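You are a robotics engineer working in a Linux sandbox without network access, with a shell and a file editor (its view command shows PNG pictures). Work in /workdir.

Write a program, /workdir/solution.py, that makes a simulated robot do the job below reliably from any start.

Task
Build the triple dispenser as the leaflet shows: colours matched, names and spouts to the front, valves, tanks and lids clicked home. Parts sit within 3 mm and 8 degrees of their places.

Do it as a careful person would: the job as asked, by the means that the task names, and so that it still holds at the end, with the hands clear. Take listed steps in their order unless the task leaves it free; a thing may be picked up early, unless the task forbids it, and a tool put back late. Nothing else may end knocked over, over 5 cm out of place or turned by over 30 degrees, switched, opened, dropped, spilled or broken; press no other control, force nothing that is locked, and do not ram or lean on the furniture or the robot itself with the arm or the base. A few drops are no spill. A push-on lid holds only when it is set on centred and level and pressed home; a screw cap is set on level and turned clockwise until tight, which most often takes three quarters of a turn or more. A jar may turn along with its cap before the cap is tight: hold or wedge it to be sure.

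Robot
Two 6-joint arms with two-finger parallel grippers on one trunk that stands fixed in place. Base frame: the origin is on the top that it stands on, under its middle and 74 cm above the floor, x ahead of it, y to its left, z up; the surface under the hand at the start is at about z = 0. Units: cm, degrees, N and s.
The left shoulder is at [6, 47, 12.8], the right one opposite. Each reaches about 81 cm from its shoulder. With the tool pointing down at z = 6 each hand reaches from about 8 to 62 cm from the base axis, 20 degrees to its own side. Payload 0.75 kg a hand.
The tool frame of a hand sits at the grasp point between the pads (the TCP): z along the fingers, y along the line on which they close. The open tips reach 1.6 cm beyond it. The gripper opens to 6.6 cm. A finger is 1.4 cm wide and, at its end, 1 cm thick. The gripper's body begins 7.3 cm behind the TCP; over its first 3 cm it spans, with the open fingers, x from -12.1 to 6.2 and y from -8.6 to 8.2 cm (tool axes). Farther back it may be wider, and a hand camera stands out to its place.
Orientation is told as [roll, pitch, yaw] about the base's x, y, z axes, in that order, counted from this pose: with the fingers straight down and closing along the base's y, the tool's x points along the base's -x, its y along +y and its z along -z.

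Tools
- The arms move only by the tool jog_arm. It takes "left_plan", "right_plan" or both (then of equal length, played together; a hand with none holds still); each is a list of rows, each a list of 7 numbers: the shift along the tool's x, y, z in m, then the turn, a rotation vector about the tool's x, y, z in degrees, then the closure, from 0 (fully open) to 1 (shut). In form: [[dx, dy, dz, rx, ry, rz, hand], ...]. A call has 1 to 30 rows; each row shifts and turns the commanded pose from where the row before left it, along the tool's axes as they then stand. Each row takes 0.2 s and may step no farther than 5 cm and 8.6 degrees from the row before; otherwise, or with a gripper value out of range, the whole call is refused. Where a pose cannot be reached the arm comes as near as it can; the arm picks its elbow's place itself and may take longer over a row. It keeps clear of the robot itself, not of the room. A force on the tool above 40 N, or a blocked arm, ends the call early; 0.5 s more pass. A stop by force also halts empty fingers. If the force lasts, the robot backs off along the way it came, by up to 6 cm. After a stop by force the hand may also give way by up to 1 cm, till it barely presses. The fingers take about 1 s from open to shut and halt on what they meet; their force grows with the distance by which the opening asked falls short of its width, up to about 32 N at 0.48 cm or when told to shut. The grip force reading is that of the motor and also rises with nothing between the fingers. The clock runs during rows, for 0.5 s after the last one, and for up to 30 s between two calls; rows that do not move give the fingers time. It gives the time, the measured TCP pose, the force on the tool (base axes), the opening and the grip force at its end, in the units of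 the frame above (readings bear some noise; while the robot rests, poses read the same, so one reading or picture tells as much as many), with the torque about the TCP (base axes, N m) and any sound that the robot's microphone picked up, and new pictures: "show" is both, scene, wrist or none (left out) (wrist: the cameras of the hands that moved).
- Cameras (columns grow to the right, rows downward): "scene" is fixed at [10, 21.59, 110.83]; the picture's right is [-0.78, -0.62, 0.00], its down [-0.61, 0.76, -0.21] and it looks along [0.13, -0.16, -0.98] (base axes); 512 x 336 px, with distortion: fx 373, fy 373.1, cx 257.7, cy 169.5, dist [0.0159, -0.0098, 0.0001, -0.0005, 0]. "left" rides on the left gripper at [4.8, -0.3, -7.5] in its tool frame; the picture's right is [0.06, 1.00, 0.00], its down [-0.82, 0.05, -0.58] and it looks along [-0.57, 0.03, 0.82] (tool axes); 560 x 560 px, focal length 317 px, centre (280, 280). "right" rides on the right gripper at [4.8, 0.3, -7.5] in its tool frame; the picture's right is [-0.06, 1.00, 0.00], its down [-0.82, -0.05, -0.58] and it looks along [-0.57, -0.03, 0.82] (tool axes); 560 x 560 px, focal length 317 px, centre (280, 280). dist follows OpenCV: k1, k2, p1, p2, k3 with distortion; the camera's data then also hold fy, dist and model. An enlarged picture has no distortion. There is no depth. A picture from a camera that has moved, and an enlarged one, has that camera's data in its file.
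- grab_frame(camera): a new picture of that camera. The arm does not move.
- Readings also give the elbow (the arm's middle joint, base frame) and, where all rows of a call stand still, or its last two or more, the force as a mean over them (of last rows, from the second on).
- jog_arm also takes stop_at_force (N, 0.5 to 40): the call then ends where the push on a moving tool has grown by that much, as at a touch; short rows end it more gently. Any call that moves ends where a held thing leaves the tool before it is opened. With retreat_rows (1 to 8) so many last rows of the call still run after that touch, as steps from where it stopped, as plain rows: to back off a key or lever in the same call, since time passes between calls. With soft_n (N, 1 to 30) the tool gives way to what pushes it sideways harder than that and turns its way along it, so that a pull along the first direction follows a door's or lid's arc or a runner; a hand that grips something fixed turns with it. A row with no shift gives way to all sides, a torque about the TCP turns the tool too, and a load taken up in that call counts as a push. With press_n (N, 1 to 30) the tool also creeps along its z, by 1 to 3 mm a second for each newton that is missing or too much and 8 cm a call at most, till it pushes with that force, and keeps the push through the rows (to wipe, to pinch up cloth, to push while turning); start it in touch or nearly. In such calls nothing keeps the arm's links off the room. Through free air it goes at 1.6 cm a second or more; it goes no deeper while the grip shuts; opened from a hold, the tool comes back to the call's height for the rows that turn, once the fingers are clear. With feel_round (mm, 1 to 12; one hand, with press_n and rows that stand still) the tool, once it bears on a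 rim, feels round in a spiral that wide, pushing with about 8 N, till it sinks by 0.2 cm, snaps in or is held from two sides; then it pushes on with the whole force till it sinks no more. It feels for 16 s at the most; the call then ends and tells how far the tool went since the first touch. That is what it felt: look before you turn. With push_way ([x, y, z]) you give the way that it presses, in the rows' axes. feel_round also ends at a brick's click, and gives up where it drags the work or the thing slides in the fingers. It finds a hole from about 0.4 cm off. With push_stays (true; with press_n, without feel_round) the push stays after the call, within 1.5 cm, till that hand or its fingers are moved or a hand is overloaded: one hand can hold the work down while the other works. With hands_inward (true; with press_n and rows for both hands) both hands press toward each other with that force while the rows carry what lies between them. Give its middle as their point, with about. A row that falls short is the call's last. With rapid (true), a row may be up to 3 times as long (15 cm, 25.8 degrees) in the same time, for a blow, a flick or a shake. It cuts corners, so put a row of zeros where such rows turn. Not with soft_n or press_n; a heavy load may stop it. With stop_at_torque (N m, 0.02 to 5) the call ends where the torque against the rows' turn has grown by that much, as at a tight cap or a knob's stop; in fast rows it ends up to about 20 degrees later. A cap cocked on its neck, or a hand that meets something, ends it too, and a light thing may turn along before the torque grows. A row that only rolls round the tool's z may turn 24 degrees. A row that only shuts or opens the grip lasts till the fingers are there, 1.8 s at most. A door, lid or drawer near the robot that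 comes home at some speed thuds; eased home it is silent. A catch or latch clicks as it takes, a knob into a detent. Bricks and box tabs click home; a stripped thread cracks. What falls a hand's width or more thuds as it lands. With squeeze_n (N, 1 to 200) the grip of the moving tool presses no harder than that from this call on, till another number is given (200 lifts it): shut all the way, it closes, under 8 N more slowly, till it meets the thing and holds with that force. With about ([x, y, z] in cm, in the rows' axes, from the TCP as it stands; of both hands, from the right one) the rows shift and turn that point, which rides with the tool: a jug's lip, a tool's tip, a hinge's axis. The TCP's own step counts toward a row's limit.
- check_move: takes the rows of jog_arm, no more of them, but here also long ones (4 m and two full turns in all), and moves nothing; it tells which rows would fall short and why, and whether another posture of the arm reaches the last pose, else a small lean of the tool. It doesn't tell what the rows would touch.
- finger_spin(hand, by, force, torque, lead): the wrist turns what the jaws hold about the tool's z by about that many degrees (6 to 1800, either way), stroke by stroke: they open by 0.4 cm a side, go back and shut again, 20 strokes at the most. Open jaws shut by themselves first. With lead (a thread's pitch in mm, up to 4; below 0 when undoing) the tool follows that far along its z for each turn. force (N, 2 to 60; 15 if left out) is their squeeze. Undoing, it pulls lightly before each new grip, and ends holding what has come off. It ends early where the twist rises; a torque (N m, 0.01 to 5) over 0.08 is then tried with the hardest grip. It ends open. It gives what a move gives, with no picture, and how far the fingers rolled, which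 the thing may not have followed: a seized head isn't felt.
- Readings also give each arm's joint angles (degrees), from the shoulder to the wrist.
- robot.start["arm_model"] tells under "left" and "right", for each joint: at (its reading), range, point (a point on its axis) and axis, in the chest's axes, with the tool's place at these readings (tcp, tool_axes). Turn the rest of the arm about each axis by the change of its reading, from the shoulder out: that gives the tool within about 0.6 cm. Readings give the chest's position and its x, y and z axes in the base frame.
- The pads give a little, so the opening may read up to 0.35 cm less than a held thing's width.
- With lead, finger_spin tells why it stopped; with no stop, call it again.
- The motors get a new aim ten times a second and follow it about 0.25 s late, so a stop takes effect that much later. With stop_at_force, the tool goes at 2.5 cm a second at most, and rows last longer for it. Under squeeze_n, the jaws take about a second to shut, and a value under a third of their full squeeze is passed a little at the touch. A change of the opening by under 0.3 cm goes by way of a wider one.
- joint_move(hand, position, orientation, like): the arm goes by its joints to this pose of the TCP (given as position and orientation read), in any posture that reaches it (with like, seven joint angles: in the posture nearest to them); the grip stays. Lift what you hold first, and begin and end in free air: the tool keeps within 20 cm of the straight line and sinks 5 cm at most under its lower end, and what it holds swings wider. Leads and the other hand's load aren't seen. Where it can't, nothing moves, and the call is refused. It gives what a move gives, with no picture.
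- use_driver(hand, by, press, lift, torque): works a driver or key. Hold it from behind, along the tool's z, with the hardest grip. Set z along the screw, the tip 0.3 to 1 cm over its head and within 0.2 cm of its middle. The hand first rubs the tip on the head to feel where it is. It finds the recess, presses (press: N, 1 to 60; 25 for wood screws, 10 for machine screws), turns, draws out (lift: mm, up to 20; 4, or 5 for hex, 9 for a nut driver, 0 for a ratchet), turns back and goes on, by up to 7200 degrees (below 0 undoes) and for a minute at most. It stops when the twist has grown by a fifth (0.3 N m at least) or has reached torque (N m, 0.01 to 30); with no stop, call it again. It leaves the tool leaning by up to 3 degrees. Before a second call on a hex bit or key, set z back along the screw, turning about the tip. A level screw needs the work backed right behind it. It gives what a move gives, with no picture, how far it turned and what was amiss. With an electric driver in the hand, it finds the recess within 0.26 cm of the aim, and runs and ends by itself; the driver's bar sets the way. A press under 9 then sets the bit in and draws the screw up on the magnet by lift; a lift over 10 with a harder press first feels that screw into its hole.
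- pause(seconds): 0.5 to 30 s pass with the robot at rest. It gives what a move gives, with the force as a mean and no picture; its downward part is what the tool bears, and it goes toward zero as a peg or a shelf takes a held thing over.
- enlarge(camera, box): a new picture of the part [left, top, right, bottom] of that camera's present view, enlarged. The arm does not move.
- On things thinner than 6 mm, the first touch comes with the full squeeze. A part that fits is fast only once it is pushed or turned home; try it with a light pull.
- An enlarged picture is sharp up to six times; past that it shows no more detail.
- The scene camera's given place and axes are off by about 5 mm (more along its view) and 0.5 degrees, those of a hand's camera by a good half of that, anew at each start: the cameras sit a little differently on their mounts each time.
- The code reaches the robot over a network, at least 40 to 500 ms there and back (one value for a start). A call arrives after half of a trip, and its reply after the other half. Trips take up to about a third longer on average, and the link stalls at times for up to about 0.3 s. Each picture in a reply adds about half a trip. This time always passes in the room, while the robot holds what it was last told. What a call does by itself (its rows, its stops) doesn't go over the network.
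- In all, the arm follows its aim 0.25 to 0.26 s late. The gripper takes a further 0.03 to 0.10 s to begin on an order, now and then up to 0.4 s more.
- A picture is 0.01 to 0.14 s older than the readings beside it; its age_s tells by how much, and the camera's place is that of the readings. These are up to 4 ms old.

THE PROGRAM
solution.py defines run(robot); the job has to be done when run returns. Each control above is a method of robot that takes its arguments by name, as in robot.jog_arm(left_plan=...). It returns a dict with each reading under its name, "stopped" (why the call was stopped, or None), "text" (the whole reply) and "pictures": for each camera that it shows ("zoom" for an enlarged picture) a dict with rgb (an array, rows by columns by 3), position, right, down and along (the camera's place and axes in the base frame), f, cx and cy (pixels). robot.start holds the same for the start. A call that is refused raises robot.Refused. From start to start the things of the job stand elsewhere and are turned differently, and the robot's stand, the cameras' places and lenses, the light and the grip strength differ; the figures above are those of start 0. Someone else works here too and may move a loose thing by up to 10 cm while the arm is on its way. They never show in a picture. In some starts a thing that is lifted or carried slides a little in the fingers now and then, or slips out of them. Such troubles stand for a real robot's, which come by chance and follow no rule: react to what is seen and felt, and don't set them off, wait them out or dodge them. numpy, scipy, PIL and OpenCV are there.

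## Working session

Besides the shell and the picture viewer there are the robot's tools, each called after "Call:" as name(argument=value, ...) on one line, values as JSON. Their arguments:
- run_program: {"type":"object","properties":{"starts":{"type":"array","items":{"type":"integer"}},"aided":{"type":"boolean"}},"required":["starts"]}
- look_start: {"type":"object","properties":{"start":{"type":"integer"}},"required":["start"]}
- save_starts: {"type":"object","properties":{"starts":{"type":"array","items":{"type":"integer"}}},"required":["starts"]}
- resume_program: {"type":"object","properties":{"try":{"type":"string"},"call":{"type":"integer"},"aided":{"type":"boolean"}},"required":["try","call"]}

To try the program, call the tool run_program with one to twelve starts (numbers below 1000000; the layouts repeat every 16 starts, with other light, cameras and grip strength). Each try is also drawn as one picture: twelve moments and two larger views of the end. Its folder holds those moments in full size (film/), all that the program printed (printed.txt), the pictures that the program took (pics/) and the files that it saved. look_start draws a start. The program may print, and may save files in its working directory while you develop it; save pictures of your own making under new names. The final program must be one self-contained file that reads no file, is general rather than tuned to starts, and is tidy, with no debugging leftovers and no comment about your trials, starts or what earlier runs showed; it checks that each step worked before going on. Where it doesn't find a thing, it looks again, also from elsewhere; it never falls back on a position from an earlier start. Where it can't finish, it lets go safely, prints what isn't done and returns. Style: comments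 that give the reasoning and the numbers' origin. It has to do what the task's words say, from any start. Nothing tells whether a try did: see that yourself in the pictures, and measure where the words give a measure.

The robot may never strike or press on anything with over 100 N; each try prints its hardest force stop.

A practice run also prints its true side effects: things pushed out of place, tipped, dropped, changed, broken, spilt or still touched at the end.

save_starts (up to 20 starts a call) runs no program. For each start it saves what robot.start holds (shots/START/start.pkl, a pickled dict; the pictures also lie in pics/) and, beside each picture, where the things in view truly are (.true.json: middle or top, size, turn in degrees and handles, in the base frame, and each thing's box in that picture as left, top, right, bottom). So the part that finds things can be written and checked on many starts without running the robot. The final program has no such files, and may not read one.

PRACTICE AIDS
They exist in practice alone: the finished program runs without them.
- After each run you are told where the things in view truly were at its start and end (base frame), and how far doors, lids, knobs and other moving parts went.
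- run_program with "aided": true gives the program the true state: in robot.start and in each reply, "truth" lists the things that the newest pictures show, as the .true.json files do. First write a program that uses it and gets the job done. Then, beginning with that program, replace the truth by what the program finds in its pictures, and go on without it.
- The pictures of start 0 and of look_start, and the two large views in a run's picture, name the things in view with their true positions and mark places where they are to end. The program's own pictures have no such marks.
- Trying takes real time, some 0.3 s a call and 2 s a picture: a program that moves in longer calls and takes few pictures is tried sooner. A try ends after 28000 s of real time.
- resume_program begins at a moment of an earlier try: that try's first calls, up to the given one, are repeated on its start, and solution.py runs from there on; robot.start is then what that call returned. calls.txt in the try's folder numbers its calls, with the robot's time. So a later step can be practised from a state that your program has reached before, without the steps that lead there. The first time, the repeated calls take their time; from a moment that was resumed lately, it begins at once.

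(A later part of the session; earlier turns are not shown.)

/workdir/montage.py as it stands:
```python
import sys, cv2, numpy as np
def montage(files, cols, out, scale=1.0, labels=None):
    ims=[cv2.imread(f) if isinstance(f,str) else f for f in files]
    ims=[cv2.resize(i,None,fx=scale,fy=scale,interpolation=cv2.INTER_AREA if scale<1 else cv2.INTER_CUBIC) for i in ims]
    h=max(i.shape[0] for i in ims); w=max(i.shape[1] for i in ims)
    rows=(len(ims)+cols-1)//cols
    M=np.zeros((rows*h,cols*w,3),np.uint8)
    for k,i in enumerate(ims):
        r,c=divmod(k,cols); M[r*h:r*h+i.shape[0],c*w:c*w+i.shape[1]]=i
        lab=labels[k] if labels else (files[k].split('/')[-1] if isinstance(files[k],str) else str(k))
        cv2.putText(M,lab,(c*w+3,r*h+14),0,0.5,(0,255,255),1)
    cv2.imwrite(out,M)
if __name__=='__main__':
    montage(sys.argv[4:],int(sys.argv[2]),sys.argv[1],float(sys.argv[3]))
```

```bash
cd /workdir; sed -n '/== orange plate/,/== blue plate/p' runs/043_start125/detail.txt | cut -c1-125 | sed -n '12,70p'; echo ......; sed -n '/== blue plate/,$p' runs/043_start134/detail.txt | tail -32 | cut -c1-150
```

```text
      held moved [-0.04 -0.01  0.03  0.09 -0.20 -0.14] w 1.3 True
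      fit 11 base True c62 241 0.89 [-0.03  0.00 -0.08 -0.45  0.07 -0.30] [0.01 0.01 0.05]
      fit 12 held c62 74 0.46 [ 0.00 -0.02  0.03  0.00 -0.06 -0.00] [0.02 0.02 0.03]
      fit 13 sought c62 84 0.71 [-0.05 -0.09  0.72 -0.27  0.16  0.51] [0.03 0.02 0.02]
      held moved [ 0.69  0.05 -0.72 -0.16  0.27 -0.51] w 1.3 True
      fit 14 base True c65 234 0.91 [ 0.04  0.06  0.01 -0.13 -0.02 -0.04] [0.01 0.01 0.05]
      fit 15 held c65 82 0.62 [ 0.00 -0.04  0.05 -1.19 -0.02  0.01] [0.03 0.03 0.03]
      held moved [ 0.02 -0.00 -0.04  0.04  1.19 -0.01] w 1.3 True
  approach (1.8,) from [-0.02  0.13  4.09 -1.03 -0.08 -0.12]
    c66 [ 0.08 -0.10  3.35 -0.90  0.03 -0.26] F [0.40 1.40 1.80] step [-0.23  0.13  1.98 -0.13 -1.49]
    c67 [ 0.08 -0.02  2.60 -0.50 -0.10 -0.26] F [0.40 1.30 2.00] step [-0.00  0.15  1.25  0.22 -1.77]
    c68 [ 0.05 -0.05  1.79 -0.50 -0.02 -0.34] F [0.40 1.40 1.90] step [-0.00  0.20  1.19  0.17 -1.61]
      fit 16 base True c69 163 0.98 [-0.02 -0.01  0.01 -0.09  0.15  0.00] [0.01 0.01 0.07]
      fit 17 held c69 126 0.53 [-0.03  0.04 -0.05  1.45 -0.27 -0.46] [0.03 0.03 0.04]
      fit 18 sought c69 153 0.78 [ 0.04  0.21 -0.15  7.18  0.05 -0.67] [0.03 0.02 0.02]
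      held moved [-0.69 -0.04  0.70 -0.08 -0.18  0.68] w 1.3 True
  lower [0.70 0.37 0.60] from [ 0.05  0.68  1.05 -0.41 -0.05 -0.93] drag 2.0
    c70 [ 0.06  0.60  0.71 -0.21 -0.05 -0.76] F [ 2.30  7.40 10.10] step [ 0.00  0.08  0.51 -0.34  0.26]
    c71 [ 0.07  0.58  0.71 -0.30 -0.05 -0.65] F [ 2.40  7.60 10.10] step [ 0.00 -0.01 -0.01 -0.00  0.02]
  blocked
  press 12
    c72 [ 0.04  0.51  0.69 -0.40 -0.05 -0.65] F [0.40 0.40 6.80] step [ 0.00  0.20  0.16 -0.00 -0.07]
    c73 [ 0.03  0.45  0.64 -0.40 -0.06 -0.66] F [ 2.80  6.70 12.90] step [ 0.00  0.20  0.16 -0.00 -0.07]
    c74 [ 0.03  0.43  0.64 -0.50 -0.05 -0.65] F [-0.40 -0.60  8.70] step [ 0.00  0.20  0.16 -0.00 -0.07]
    c75 [ 0.01  0.32  0.54 -0.60 -0.06 -0.67] F [ 2.80  5.80 12.80] step [ 0.00  0.20  0.16 -0.00 -0.07]
  pressed True
  lower [0.08 0.40] from [ 0.01  0.32  0.54 -0.60 -0.06 -0.67] drag 2.0
    c76 [ 0.02  0.30  0.41 -0.60 -0.06 -0.68] F [ 0.60  0.30 13.00] step [ 0.00  0.25  0.34 -0.00 -0.58]
    c77 [ 0.01  0.28  0.41 -0.70 -0.06 -0.67] F [-0.50 -2.00 10.30] step [ 0.00 -0.17 -0.22  0.00  0.39]
  blocked
DONE o.pla r0 x2 sought sought wedge1
      fit 19 base True c80 318 0.91 [-0.00  0.00 -0.12 -0.24  0.13 -0.06] [0.01 0.01 0.04]
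      coverage 0.94

== blue plate [43.12 13.78] left tilt 0 cost 1.3 -> blue t164 c80 [-53.38  10.15 116.79   0.00  53.06  36.43]
......
  lower [0.08 0.40] from [-0.02 -0.00  0.69  0.19  0.12  0.05] drag 2.0
    c114 [-0.04 -0.02  0.37  0.08  0.02  0.13] F [ 0.80 -1.30  1.80] step [ 0.00  0.27  0.32  0.00 -0.59]
    c115 [-0.05 -0.00  0.13  0.08  0.03  0.11] F [ 0.30 -0.90  1.60] step [ 0.00  0.20  0.23  0.00 -0.43]
DONE g.pla l0 
      fit 26 base True c118 274 0.96 [-0.04  0.00 -0.02  0.10  0.18  0.05] [0.01 0.01 0.03]
      coverage 1.00

== blue plate [16.49  3.89] left tilt 0 cost 0.5 -> blue t244 c118 [ -61.04   23.75   95.40    0.00   60.85 -151.28]
      fit 27 table c120 54 1.00 [-0.01  0.05 -0.10 -0.03  0.10 -0.02] [0.02 0.03 0.10]
      fit 28 table c122 70 1.00 [-0.01  0.08 -0.09 -0.01  0.08  0.03] [0.02 0.02 0.05]
  approach (0.6,) from [-0.04  0.01  3.87 -0.10  0.05 -0.07]
    c123 [ 0.02  0.09  3.13 -0.03 -0.19 -0.20] F [ 0.40 -0.40  2.30] step [-0.04  0.67  0.63  0.09 -1.26]
    c124 [ 0.02 -0.04  2.28 -0.03 -0.16 -0.15] F [ 0.60 -0.60  1.90] step [ 0.00  0.81  0.47 -0.09 -1.24]
    c125 [-0.00  0.04  1.39  0.25 -0.15 -0.00] F [-0.10  0.50  1.60] step [ 0.00  0.68  0.68 -0.02 -1.32]
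    c126 [ 0.02 -0.05  0.70  0.05 -0.22 -0.04] F [ 0.20 -0.90  2.20] step [ 0.00  0.67  0.59 -0.02 -1.38]
  lower [0.05 0.60 0.60] from [ 0.02 -0.05  0.70  0.05 -0.22 -0.04] drag 2.3
    c127 [ 0.00 -0.02  0.10 -0.06 -0.19 -0.08] F [ 0.20 -0.80  2.10] step [ 0.00  0.49  0.48 -0.01 -0.97]
      fit 29 held c130 74 0.88 [ 0.00  0.01 -0.02 -0.07  0.01  0.19] [0.02 0.02 0.03]
      held moved [-0.01 -0.00  0.02 -0.01  0.07 -0.19] w 1.31 True
      fit 30 base True c132 158 0.85 [-0.06 -0.05 -0.01 -0.14  0.13 -0.09] [0.01 0.02 0.05]
      fit 31 held c132 73 0.81 [ 0.00 -0.03  0.04 -0.15  0.06  0.14] [0.02 0.02 0.03]
      held moved [ 0.03 -0.01 -0.04 -0.06  0.15 -0.14] w 1.31 True
  approach (1.8,) from [ 0.09 -0.25  4.09 -0.41  0.22  0.22]
    c133 [-0.05 -0.04  3.35 -0.32  0.29  0.22] F [ 0.60 -0.40  1.90] step [-0.11  0.30  1.10  0.08 -1.27]
    c134 [-0.10  0.08  2.65 -0.31  0.21  0.17] F [ 0.60 -0.50  2.00] step [-0.00  0.62  0.62  0.14 -1.17]
    c135 [-0.06  0.02  1.80 -0.30  0.14  0.22] F [ 0.60 -0.90  1.80] step [-0.00  0.89  0.36  0.10 -1.16]
      fit 32 base True c136 161 0.77 [-0.07 -0.11  0.62 -0.23  0.28 -0.03] [0.02 0.03 0.08]
      fit 33 held c136 24 0.00 [0.00 0.00 0.00 0.00 0.00 0.00] [0.02 0.05 0.05]
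      fit 34 sought c136 86 0.69 [-0.00 -0.35  0.43  0.39 -0.16  0.28] [0.04 0.08 0.08]
      held moved [ 0.01 -0.00  1.09 -0.00 -0.00  0.00] w 0.01 False
   TEXT c137 stopped in row 1 (left hand): the held thing left the tool; the commanded pose is now the measured one []
TROUBLE the left arm ended early: stopped in row 1 (left hand): the held thing left the tool; the commanded pose is now the measured one ['try', 'soug
```

```bash
cd /workdir && r=runs/043_start125; python3 montage.py v/m.png 4 0.6 $r/o012.jpg $r/o013.jpg $r/o017.jpg $r/o018.jpg $r/o019.jpg runs/043_start134/o031.jpg runs/043_start134/o032.jpg runs/043_start134/o034.jpg; ls $r/pics | sed -n '20,40p' | tr '\n' ' '
```

```text
018_zoom.png 019_zoom.json 019_zoom.png 020_zoom.json 020_zoom.png 021_zoom.json 021_zoom.png 024_left.json 024_left.png 026_left.json 026_left.png 029_left.json 029_left.png 031_left.json 031_left.png 034_left.json 034_left.png 038_right.json 038_right.png 041_right.json 041_right.png 
```

View /workdir/v/m.png

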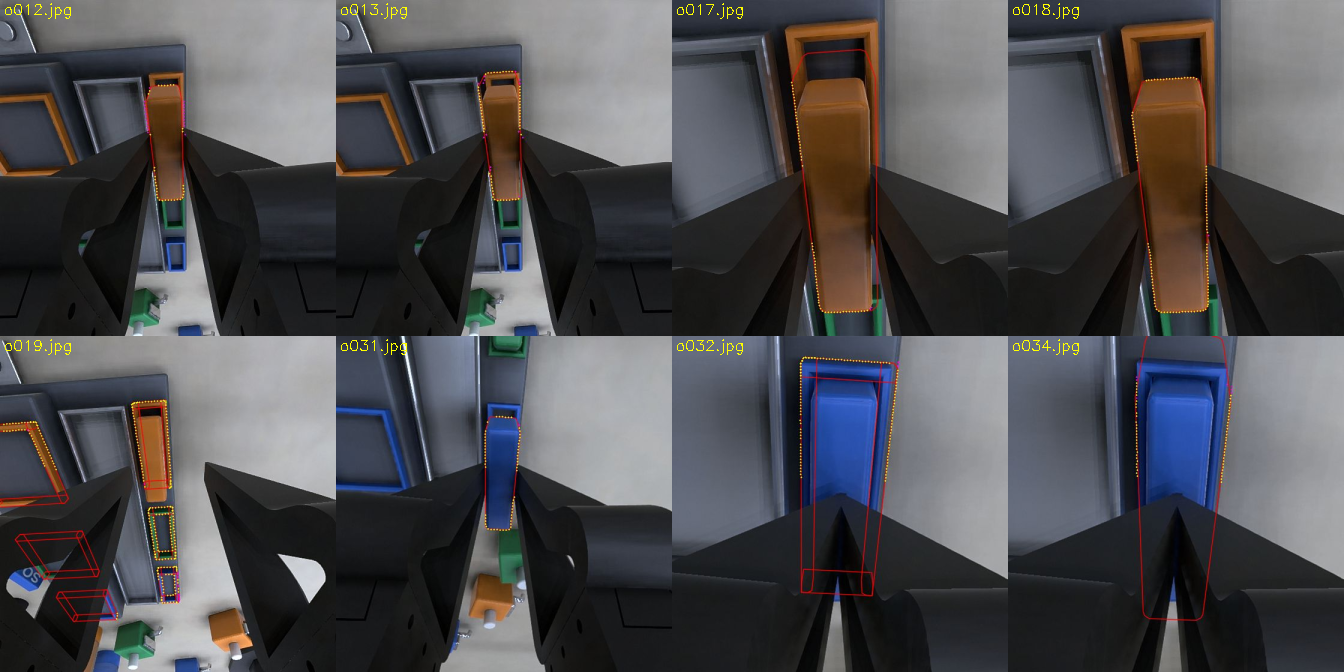

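```bash
cd /workdir && sed -n '/== seal/,/^SECURED/p' runs/043_start132/detail.txt | awk '/^SECURED/{print;exit}1' | grep -v "fit\|held" | awk '/lower \[1.50/{p=1}p' | grep -E "HEARD| = |over|press|lower|blocked|DONE|c2[3-4][0-9] " | cut -c1-120 | head -60
```

```text
  lower [1.50 0.37 0.60] from [-0.10  0.01  2.45 -0.13  0.17 -0.01] drag 2.8
    c236 [-0.07 -0.01  2.05 -0.17  0.06 -0.06] F [ 1.30 -1.80  2.70] step [ 0.00  0.24  0.33  0.11 -0.57]
    c237 [-0.07 -0.01  1.51  0.12  0.35 -0.06] F [-0.80  1.10  1.20] step [ 0.00  0.24  0.32  0.10 -0.53]
  lower [0.12 0.40] from [-0.07 -0.01  1.51  0.12  0.35 -0.06] drag 2.8
    c238 [-0.03 -0.03  1.44 -0.00  0.16 -0.07] F [ 1.30 -0.90  4.20] step [ 0.00  0.18  0.48 -0.00 -0.66]
    c239 [ 0.02 -0.05  1.03 -0.04  0.03 -0.08] F [ 2.00 -1.40  2.90] step [-0.00  0.19  0.48 -0.00 -0.66]
    c240 [ 0.05 -0.04  0.66 -0.05  0.03 -0.08] F [ 1.90 -1.40  3.20] step [ 0.00  0.19  0.46 -0.00 -0.66]
    c241 [ 0.05 -0.03  0.23 -0.05  0.03 -0.09] F [ 1.90 -1.30  3.30] step [ 0.00  0.20  0.45 -0.00 -0.65]
    c242 [ 0.05 -0.00  0.06  0.04  0.09 -0.09] F [ 0.70 -0.20  2.60] step [ 0.00  0.06  0.12 -0.00 -0.18]
DONE sea l0 pop
 = press_below green valve c245
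  over left -32 [-62.83  16.17  98.76  34.17  56.18 -81.91]
  lower [0.10 0.40 0.60] from [ 0.00  0.10  0.94  0.14 -0.07  0.23] drag 2.4
  press 12
   HEARD pop c263
  pressed 0
 = press_below green valve c265
  over left -32 [-62.61  16.33  98.70  34.91  56.51 -82.24]
  lower [0.10 0.40 0.60] from [ 0.04  0.05  0.87  0.09 -0.14 -0.11] drag 2.5
  press 12
   HEARD snap c276
  pressed 1
 = press_below blue valve c278
  over left -32 [-56.32   2.72 115.32  35.33  50.15 -78.54]
  lower [0.10 0.40 0.60] from [-0.02 -0.11  0.87 -0.31  0.17  0.00] drag 2.6
   HEARD pop c288
  press 12
   HEARD snap c289
  pressed 1
 = press_below blue valve c291
  over left -32 [-56.11   3.45 115.13  35.81  50.00 -78.75]
  lower [0.10 0.40 0.60] from [0.08 0.05 0.89 0.16 0.15 0.41] drag 2.8
  press 12
  pressed 0
 = press_below orange valve c311
  over left -32 [-67.05  30.82  74.48  31.96  67.40 -79.52]
  lower [0.10 0.40 0.60] from [-0.00  0.05  0.82  0.17 -0.19  0.09] drag 2.4
  press 12
   HEARD snap c323
  pressed 1
```

```bash
cd /workdir && grep -E "HEARD|^== |^DONE" runs/043_start132/detail.txt | sed -n '/valve/,/tank/p' | cut -c1-90 | head -24;  grep -B8 -A3 "HEARD pop c2[23]" runs/043_start132/detail.txt | cut -c1-130;  grep -B14 "HEARD pop c263" runs/043_start132/detail.txt | cut -c1-130; grep -B4 -A3 "HEARD pop c288" runs/043_start132/detail.txt | cut -c1-130
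```

```text
== blue valve [24.05 50.71] left tilt 0 cost 0.0 -> blue t249 c139 [-43.26  18.97  97.88  
   HEARD snap c164
DONE b.val l0 snap
== green valve [23.22 26.48] left tilt 0 cost 0.1 -> green t296 c166 [-50.64  29.95  79.76
   HEARD snap c190
DONE g.val l0 snap
== orange valve [31.51 36.61] left tilt 0 cost 0.2 -> orange t337 c192 [-56.31  45.08  52.
   HEARD snap c215
DONE o.val l0 snap
== seal [34.39 56.38] left tilt 0 cost 0.0 -> green t378 c217 [-50.66  28.32  77.23   0.00
   HEARD pop c218
DONE sea l0 pop
   HEARD pop c263
   HEARD snap c276
   HEARD pop c288
   HEARD snap c289
   HEARD snap c323
== seal [45.39 24.38] left tilt 0 cost 0.1 -> blue t550 c325 [-43.20  17.18  95.16   0.00 
DONE sea l0 
== seal [18.92  8.41] left tilt 0 cost 0.6 -> orange t595 c353 [-56.31  44.54  48.69   0.0
DONE sea l0 
== blue tank [43.03 39.07] left tilt 0 cost 0.0 -> blue t643 c384 [-43.21  14.22  89.34   
    c250 [-0.05 -0.14  2.61 -0.09  0.07 -0.41] F [ 0.30 -1.60  2.40] step [-0.02  0.57  0.85  0.88 -0.98]
    c251 [ 0.02  0.06  1.73  0.23 -0.19  0.09] F [ 0.60 -1.40  2.40] step [-0.00  0.73  0.76  0.93 -1.00]
    c252 [ 0.00  0.10  0.94  0.14 -0.07  0.23] F [ 0.80 -1.40  2.10] step [-0.00  0.77  0.56  0.55 -1.16]
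  lower [0.10 0.40 0.60] from [ 0.00  0.10  0.94  0.14 -0.07  0.23] drag 2.4
    c253 [-0.06 -0.04  0.45 -0.04  0.04 -0.07] F [ 0.50 -1.60  2.30] step [ 0.00  0.42  0.20  0.26 -0.59]
    c254 [ 0.03 -0.01  0.18 -0.21 -0.35 -0.18] F [ 0.40 -1.90  2.30] step [ 0.00  0.37  0.22  0.45 -0.40]
    c255 [-0.02  0.06  0.04 -0.13 -0.14 -0.03] F [ 0.10 -0.30  1.90] step [ 0.00  0.10  0.02 -0.05 -0.05]
  press 12
    c257 [-0.01  0.06 -0.13 -0.05 -0.24 -0.08] F [-0.20 -2.20  6.80] step [ 0.00  0.20  0.15 -0.05 -0.06]
    c258 [ 0.01  0.05 -0.16 -0.13 -0.34 -0.23] F [-0.50 -2.70  9.90] step [ 0.00  0.20  0.15 -0.05 -0.06]
    c259 [ 0.01  0.05 -0.16 -0.13 -0.34 -0.23] F [ 0.30 -1.90  8.90] step [ 0.00  0.20  0.15 -0.05 -0.06]
    c260 [ 0.01  0.05 -0.16 -0.13 -0.34 -0.23] F [ 1.00 -1.40  9.10] step [ 0.00  0.20  0.15 -0.05 -0.06]
    c261 [ 0.01  0.05 -0.18 -0.13 -0.43 -0.12] F [ 1.10 -3.30 11.00] step [ 0.00  0.20  0.15 -0.05 -0.06]
    c262 [-0.01  0.05 -0.22 -0.14 -0.43 -0.12] F [ 2.40 -4.70 10.70] step [ 0.00  0.20  0.15 -0.05 -0.06]
   HEARD pop c263
    c285 [-0.02 -0.11  0.87 -0.31  0.17  0.00] F [ 0.30 -1.00  2.50] step [-0.00  0.78  0.56  0.59 -1.17]
  lower [0.10 0.40 0.60] from [-0.02 -0.11  0.87 -0.31  0.17  0.00] drag 2.6
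    c286 [-0.07 -0.03  0.44 -0.31  0.28 -0.00] F [ 0.00 -1.40  2.70] step [-0.00  0.44  0.36  0.73 -0.49]
    c287 [ 0.08 -0.03  0.05 -0.05  0.00  0.05] F [ 0.20 -1.20  2.60] step [ 0.00  0.46  0.20  0.67 -0.40]
   HEARD pop c288
  press 12
   HEARD snap c289
    c289 [ 0.06  0.03 -0.05  0.12 -0.00 -0.25] F [ 1.20 -2.10  3.80] step [ 0.00  0.19  0.14 -0.01 -0.06]
```

```bash
cd /workdir && ls && wc -l src/*.py dev/*.py
```

```text
an1.pkl
an1.py
an1.txt
an2.py
an3.py
an4.py
an5.py
an6.py
ba.pkl
ba.py
ba2.pkl
ba2.py
base0.pkl
bases.pkl
build.py
cal.pkl
cal_base.py
cal_fing.py
cal_fing2.py
capv.py
chk.py
dbg.py
detail.txt
dev
e.py
ed.py
hv.py
hv2.py
montage.py
pics
plan_test.py
rect.py
resume.txt
runs
shots
sim.py
solution.py
src
src_v1
src_v2
src_v3
st1.py
start0
t.py
t1.py
t2.py
t3.py
v
    79 src/10_geom.py
   139 src/20_models.py
   233 src/30_vision.py
   367 src/40_arm.py
   272 src/50_eye.py
   241 src/60_plan.py
   196 src/70_scene.py
   278 src/80_job.py
   274 src/90_build.py
     9 src/99_run.py
    18 dev/basecap.py
    26 dev/dlib.py
    26 dev/e1.py
    41 dev/e10.py
    20 dev/e11.py
    17 dev/e12.py
    21 dev/e13.py
    31 dev/e2.py
    15 dev/e20.py
    18 dev/e3.py
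    44 dev/e30.py
    29 dev/e4.py
    22 dev/e41.py
    17 dev/e5.py
    51 dev/e6.py
    28 dev/e7.py
    40 dev/e8.py
    18 dev/e9.py
   133 dev/full.py
    19 dev/kin.py
    86 dev/vcore.py
   155 dev/x.py
     8 dev/xl.py
    46 dev/xlib.py
  3017 total
```

```bash
cd /workdir && cat src/80_job.py
```

```text
# ---------------------------------------------------------------------------
# The hands' work: taking a part, setting it down, and fitting it.
# ---------------------------------------------------------------------------

# Where each kind of part ends: its x and z in the dispenser's axes; the heights over
# that at which it meets the rim or the stub that guides it, below which it counts
# as in (heights read up to 0.4 too high) and at which it is let go; whether it
# clicks home, and whether it needs an enlarged picture. The parts high on a column
# are let go early: 2 N sideways up there would lever the valve out of its catch.
Seat = collections.namedtuple("Seat", "x z entry inside release clicks fine")
SEATS = {"plate": Seat(SLOT_X, FLOOR, SLOT_RIM, 0.5, 0.08, False, True),
         "valve": Seat(0, DECK, SOCKET_RIM, 0.35, 0.15, True, True),
         "seal": Seat(0, DECK + 3.6, 1.6, 0.8, 0.12, False, True),
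         "tank": Seat(0, DECK + 3.6, 0.75, 0.5, 0.25, True, False),
         "strainer": Seat(0, DECK + 9.8, 1.8, 1.65, 1.4, False, False),
         "lid": Seat(0, DECK + 10.8, 2.0, 1.6, 1.2, True, False)}
# How far apart the finger tips are to press on a part: on its rim, or shut on its middle.
TIPS_APART = {"seal": 1.7, "tank": 3.8, "strainer": 3.8, "lid": 0.0}
SOFT_GRIP = 6      # N; with that, fingers that close off the middle cannot lever a column far
APPROACH = 3.3     # the careful descent begins this far above the entry
# Play and chamfer catch a part that is up to 0.17 cm off. After two misses, the aim goes round the place by this much.
DETOURS = ((0, 0), (0, 0), (0.14, 0), (-0.14, 0), (0, 0.14), (0, -0.14))


def pinch(kind):
    """The place between the pads where a part is held, in the tool's axes."""
    return shift(z=TIP - HOLDS[kind].depth)


class Hands(Bench):
    def seat(self, kind, column):
        return shift(SEATS[kind].x, self.columns[column], SEATS[kind].z)

    def measure(self, eye, part, doubt):
        """Fits a loose part again in the eye's picture. As it stands on the table, this also tells the hand's height."""
        part.pose[2, 3] = 0
        expect, own = eye.expectation(part.pose, False), spread(doubt, doubt, 0.05, 0.3, 0.3, 8 * doubt)
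        fit = eye.fit(part.solids, expect, own, eye.scene(self.things(but=part)) + eye.fingers())
        if fit.support < 0.55 or fit.hits < 15:
            self.forget(part)
            raise Trouble(f"the {part} is not where it was")
        self.calibration.update(expect, fit, own + MODEL_ERROR * 4)
        part.shift_to(eye.arm.camera() @ fit.pose)

    def pick(self, part, move):
        side, hold, opening = move.side, HOLDS[part.kind], gape(part, move.grasp)
        arm, eye = self.arms[side], self.eyes[side]
        arm.closure = 1 - opening / 6.6
        high = lifted(part.pose @ move.grasp, max(CRUISE + 0.5 - hold.height, HOVER + 2), side)
        self.travel(side, shift(z=HOVER) @ part.pose @ move.grasp if high is None else forward(high, side))
        # Someone may have moved the part, or put another beside it.
        eye.look()
        self.notice(eye)
        self.measure(eye, part, 0.7)
        goal = part.pose @ move.grasp
        if station_cost(self.room(but=part), side, goal, opening) + self.guard(side, goal) == np.inf:
            raise Trouble(f"there is no room for the hand at the {part}")
        arm.line(shift(z=HOVER) @ part.pose @ move.grasp)
        eye.look()
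        self.measure(eye, part, 0.25)
        goal, point = part.pose @ move.grasp, pinch(part.kind)[:3, 3]
        arm.approach(goal, point, 0.6)
        arm.lower(goal, point, 0.05, 0.6, 0.6)
        if arm.height(goal, point) > 0.45:
            raise Trouble(f"the fingers met something over the {part}")
        arm.grip(0)
        if abs(arm.opening - width(part, move.grasp)) > 0.5:
            raise Trouble(f"the fingers did not close on the {part}")
        self.forget(part)
        # The pads centre and align the part; along them it stays as it stood.
        miss = untwist(inv(arm.pose() @ pinch(part.kind)) @ goal @ pinch(part.kind)) * (1, 0, 1, 0, 1, 0)
        part.pose = pinch(part.kind) @ twist(miss) @ inv(move.grasp @ pinch(part.kind))
        self.held, part.cov = part, np.zeros((6, 6))
        arm.rise(HOVER)
        eye.look()
        if not self.measure_held(eye, doubt=4):
            raise Trouble(f"the {part} has slipped")

    def measure_held(self, eye, view=None, doubt=1):
        """Fits the part in the hand, starting from where it last was. If it is not there, it has
        slid along the pads or pivoted on them, and is sought. Gives whether it is still held well."""
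        part, view, mount = self.held, view or eye.view, eye.arm.mount()
        others = eye.scene(self.things()) + eye.fingers()
        carry = adjoint(inv(part.pose) @ pinch(part.kind))

        def attempt(slip, doubt):
            cov = part.cov + carry @ spread(*np.multiply((0.04, 0.012, 0.035, 0.13, 0.4, 0.17), doubt)) @ carry.T
            pose = pinch(part.kind) @ twist(slip) @ inv(pinch(part.kind)) @ part.pose
            return Fit(view, part.solids, inv(mount) @ pose, cov, others, reaches=(12, 8, 5, 3, 3))

        fit = attempt(np.zeros(6), doubt)
        if fit.support < 0.6:
            slips = itertools.product((-0.6, 0, 0.6), (0,), (0, 0.6), (0,), (-14, -7, 0, 7, 14), (0,))
            sought = max((attempt(np.array(slip), 6) for slip in slips), key=lambda fit: fit.hits * fit.support)
            fit = sought if sought.support > 0.7 and sought.hits > fit.hits else fit
        if abs(eye.arm.opening - width(part, inv(part.pose))) > 0.5 or (fit.support < 0.4 and fit.seen > 25):
            # It may hang by its very top, and is reckoned to until it has been set down.
            tool = eye.arm.pose()
            hang = apply(tool, (0, 0, TIP))[2] + 0.3 - apply(tool @ part.pose, part.corners)[:, 2].max()
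            part.pose = inv(tool) @ shift(z=min(hang, 0)) @ tool @ part.pose
            return False
        part.pose, part.cov = mount @ fit.pose, fit.cov
        return True

    def sight(self, eye, enlarged=False):
        """Measures the dispenser and the held part in one picture, so that the camera's own errors cancel."""
        view = eye.zoom(apply(eye.arm.pose(), self.held.pose[:3, 3]), 4.2) if enlarged else eye.look()
        self.calibrate(eye, 40, view)
        if not self.measure_held(eye, view):
            raise Trouble(f"the {self.held} has slipped")

    def let_go(self, side, pose, among):
        """Opens the hand and lifts it. The part is then at this pose, and one of that list."""
        arm, part = self.arms[side], self.held
        opening = gape(part, inv(part.pose))
        self.held, part.pose = None, pose
        among.append(part)
        self.believe()
        arm.grip(opening)
        arm.rise(HOVER)

    def set_down(self, side, place):
        """Stands the held part on the table. It goes on down till the part bears, however that may have slid."""
        arm, part = self.arms[side], self.held
        self.travel(side, shift(z=APPROACH) @ place @ inv(part.pose))
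        self.eyes[side].look()
        self.measure_held(self.eyes[side])
        goal, foot = place @ inv(part.pose), part.pose[:3, 3]
        if arm.height(goal, foot) < APPROACH - 1.2:
            arm.line(shift(z=APPROACH) @ goal)
        arm.approach(goal, foot, 0.9)
        arm.lower(goal, foot, -0.5 - apply(goal, (0, 0, TIP))[2], 0.35, 0.3)
        if arm.height(goal, foot) > 0.7:
            raise Trouble(f"something stands where the {part} was to be set down")
        standing = arm.pose() @ part.pose
        self.let_go(side, shift(*standing[:2, 3]) @ turn(z=heading(standing)), self.sightings)

    def insert(self, side, column, place):
        """Brings the held part to its place, given in the dispenser's axes."""
        arm, eye, part = self.arms[side], self.eyes[side], self.held
        seat, snapped = SEATS[part.kind], self.ear.listen()

        def aim(detour=(0, 0)):
            """The tool's pose that seats the part, and the part's foot on the tool."""
            tool = self.calibration.base() @ place @ inv(part.pose)
            return shift(*apply(turn(z=heading(tool)), (*detour, 0))) @ tool, part.pose[:3, 3]

        def height():
            return arm.height(*aim())

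        def start_over():
            arm.line(shift(z=seat.entry + APPROACH + 1.3 - height()) @ arm.pose())
            arm.line(shift(z=seat.entry + APPROACH) @ aim()[0])

        def descend(detour):
            """Gives whether the part has gone in. One that misses stands at its entry."""
            arm.approach(*aim(detour), seat.entry + 1)
            self.sight(eye, seat.fine)
            # Once the part is guided, steering would only lean on the column.
            free = arm.lower(*aim(detour), seat.entry - 0.1, 0.37, 0.6) and arm.lower(*aim(), seat.release, 0.4)
            stuck = height()
            # On a chamfer it takes about 10 N to slide the part, and the wrist with it, into line.
            if not free and stuck > seat.release + 0.2 and arm.press(aim()[1], lambda: height() < stuck - 0.15, 12):
                arm.lower(*aim(), seat.release, 0.4)
            return height() < seat.inside or snapped()

        self.travel(side, shift(z=seat.entry + APPROACH) @ aim()[0])
        for detour in DETOURS:
            self.sight(eye)
            if posture_cost(inverse(aim()[0], side)) == np.inf:
                raise Trouble(f"the {part} has turned too far in the fingers")
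            error = arm.error(*aim())
            if norm(error[:2]) > 0.45 or norm(error[3:]) > 2:
                start_over()
                self.sight(eye)
            if descend(detour):
                if part.kind == "valve":
                    arm.press(aim()[1], snapped, 14)
                part.column = column
                return self.let_go(side, self.seat(part.kind, column), self.fitted)
            start_over()
        raise Trouble(f"the {part} does not go in")

    def reach_over(self, part, options, opening, height):
        """Brings a hand this high over a fitted part and looks. `options` lists, for each
        tilt, poses of the tool in the part's axes; gives the arm, the tilt and the pose chosen."""
        pose, room, best = self.calibration.base() @ part.pose, self.room(), (np.inf, None, None, None)
        for tilt, side in itertools.product(options, SHOULDERS):
            extra = abs(tilt) / 12 + 3 * (side in self.parked) + 1.5 * part.failures[side, tilt]
            cost, option = best_station(room, side, shift(z=0.6) @ pose, options[tilt], opening, best[0] - extra)
            if cost + extra < best[0]:
                best = cost + extra, side, tilt, option
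        _, side, tilt, option = best
        if not side:
            raise Trouble(f"no hand reaches the {part}")
        part.failures[side, tilt] += 1      # until it has been pressed
        self.arms[side].closure = 1 - opening / 6.6
        self.travel(side, shift(z=height) @ pose @ option)
        self.eyes[side].look()
        self.calibrate(self.eyes[side], 40)
        return self.arms[side], tilt, option

    def press_top(self, part, forces):
        """Presses on a part with the finger tips. Unlike a grip, they do
        not hold it off the middle as its catch draws it home."""
        top, snapped = part.corners[:, 2].max(), self.ear.listen()

        def edge(tilt):
            return np.array([-0.7 * np.sign(tilt), 0, TIP])

        options = {tilt: [shift(z=top) @ turn(z=yaw) @ turn(y=tilt) @ DOWN @ shift(*-edge(tilt)) for yaw in range(0, 360, 20)]
                   for tilt in TILTS}
        arm, tilt, option = self.reach_over(part, options, TIPS_APART[part.kind], APPROACH + 0.3)
        goal = self.calibration.base() @ part.pose @ option
        arm.approach(goal, edge(tilt), 1.6)
        arm.tap(goal, edge(tilt), snapped, forces)
        arm.rise(HOVER - 1)
        return self.eyes[arm.side]

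    def seated(self, eye, part):
        """Looks whether a part that does not click lies in its place. Gives how far it is
        off, in shares of the 3 mm and 8 degrees allowed, or None if it is not there at all."""
        eye.look()
        self.calibrate(eye, 40)
        others = eye.scene(self.loose + self.dispenser([other for other in self.fitted if other is not part])) + eye.fingers()
        pose = inv(eye.arm.camera()) @ self.calibration.base() @ part.pose
        if part.kind == "plate":
            # Its outline merges with its rim's, but the slot leaves it no play, and an empty slot is dark.
            return 0.0 if eye.view.coverage(part.solids[0], pose, others) > 0.6 else None
        fit = Fit(eye.view, part.solids, pose, spread(0.1, 0.1, 0.4, 4, 4, 2), others, reaches=(14, 8, 5, 3, 3))
        if fit.seen > 25 and fit.support < 0.3:
            return None
        # What the picture leaves in doubt is not held against the part.
        off = np.abs(fit.change)
        return ((off - np.sqrt(np.diag(fit.cov))) / (0.3, 0.3, 0.3, 8, 8, 8)).max()

    def press_below(self, part):
        """Takes hold of a valve or a tank in the column and pushes it down. The hand leans in from
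        the front, clear of the lid. It holds a valve 1.3 cm before its middle, clear of the tank,
        and a tank at its very foot, where it has the least leverage on the valve."""
        point, place = pinch(part.kind)[:3, 3], (-1.3, 0, 2.2) if part.kind == "valve" else (0, 0, 1.0)
        options = {tilt: [shift(*place) @ turn(y=tilt) @ DOWN @ shift(*-point)] for tilt in range(-32, -72, -8)}
        top = self.topmost(part.column)
        clear = max(apply(top.pose, top.corners)[:, 2].max() - part.pose[2, 3] + 2.7 - place[2], APPROACH)
        arm, _, option = self.reach_over(part, options, 6.6, clear)
        snapped = self.ear.listen()

        def goal():
            return self.calibration.base() @ part.pose @ option

        arm.line(shift(z=APPROACH) @ goal())
        self.eyes[arm.side].look()
        self.calibrate(self.eyes[arm.side], 40)
        arm.approach(goal(), point, 0.9)
        arm.lower(goal(), point, 0.1, 0.4, 0.6)
        arm.grip(0, SOFT_GRIP)
        held = abs(arm.opening - width(part, option)) < 0.5
        if held:
            arm.press(point, snapped, 12)
        arm.grip(6.6)
        arm.rise(clear)
        if not held:
            raise Trouble(f"the fingers did not close on the {part}")

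    def topmost(self, column):
        """The part last put on a column."""
        return [part for part in self.fitted if part.column == column][-1]

    def press_home(self, part):
        """A catch takes when its part is pushed directly or through one that lies loose on it, but not
        through one that is fast. It needs 3 to 4 N, and the less it gets, the less the column is levered."""
        top = self.topmost(part.column)
        if part.kind == "valve" or (top is not part and SEATS[top.kind].clicks):
            self.press_below(part)
        else:
            self.press_top(top, (2.5, 4, 5.5, 7.5, 10, 13))
```

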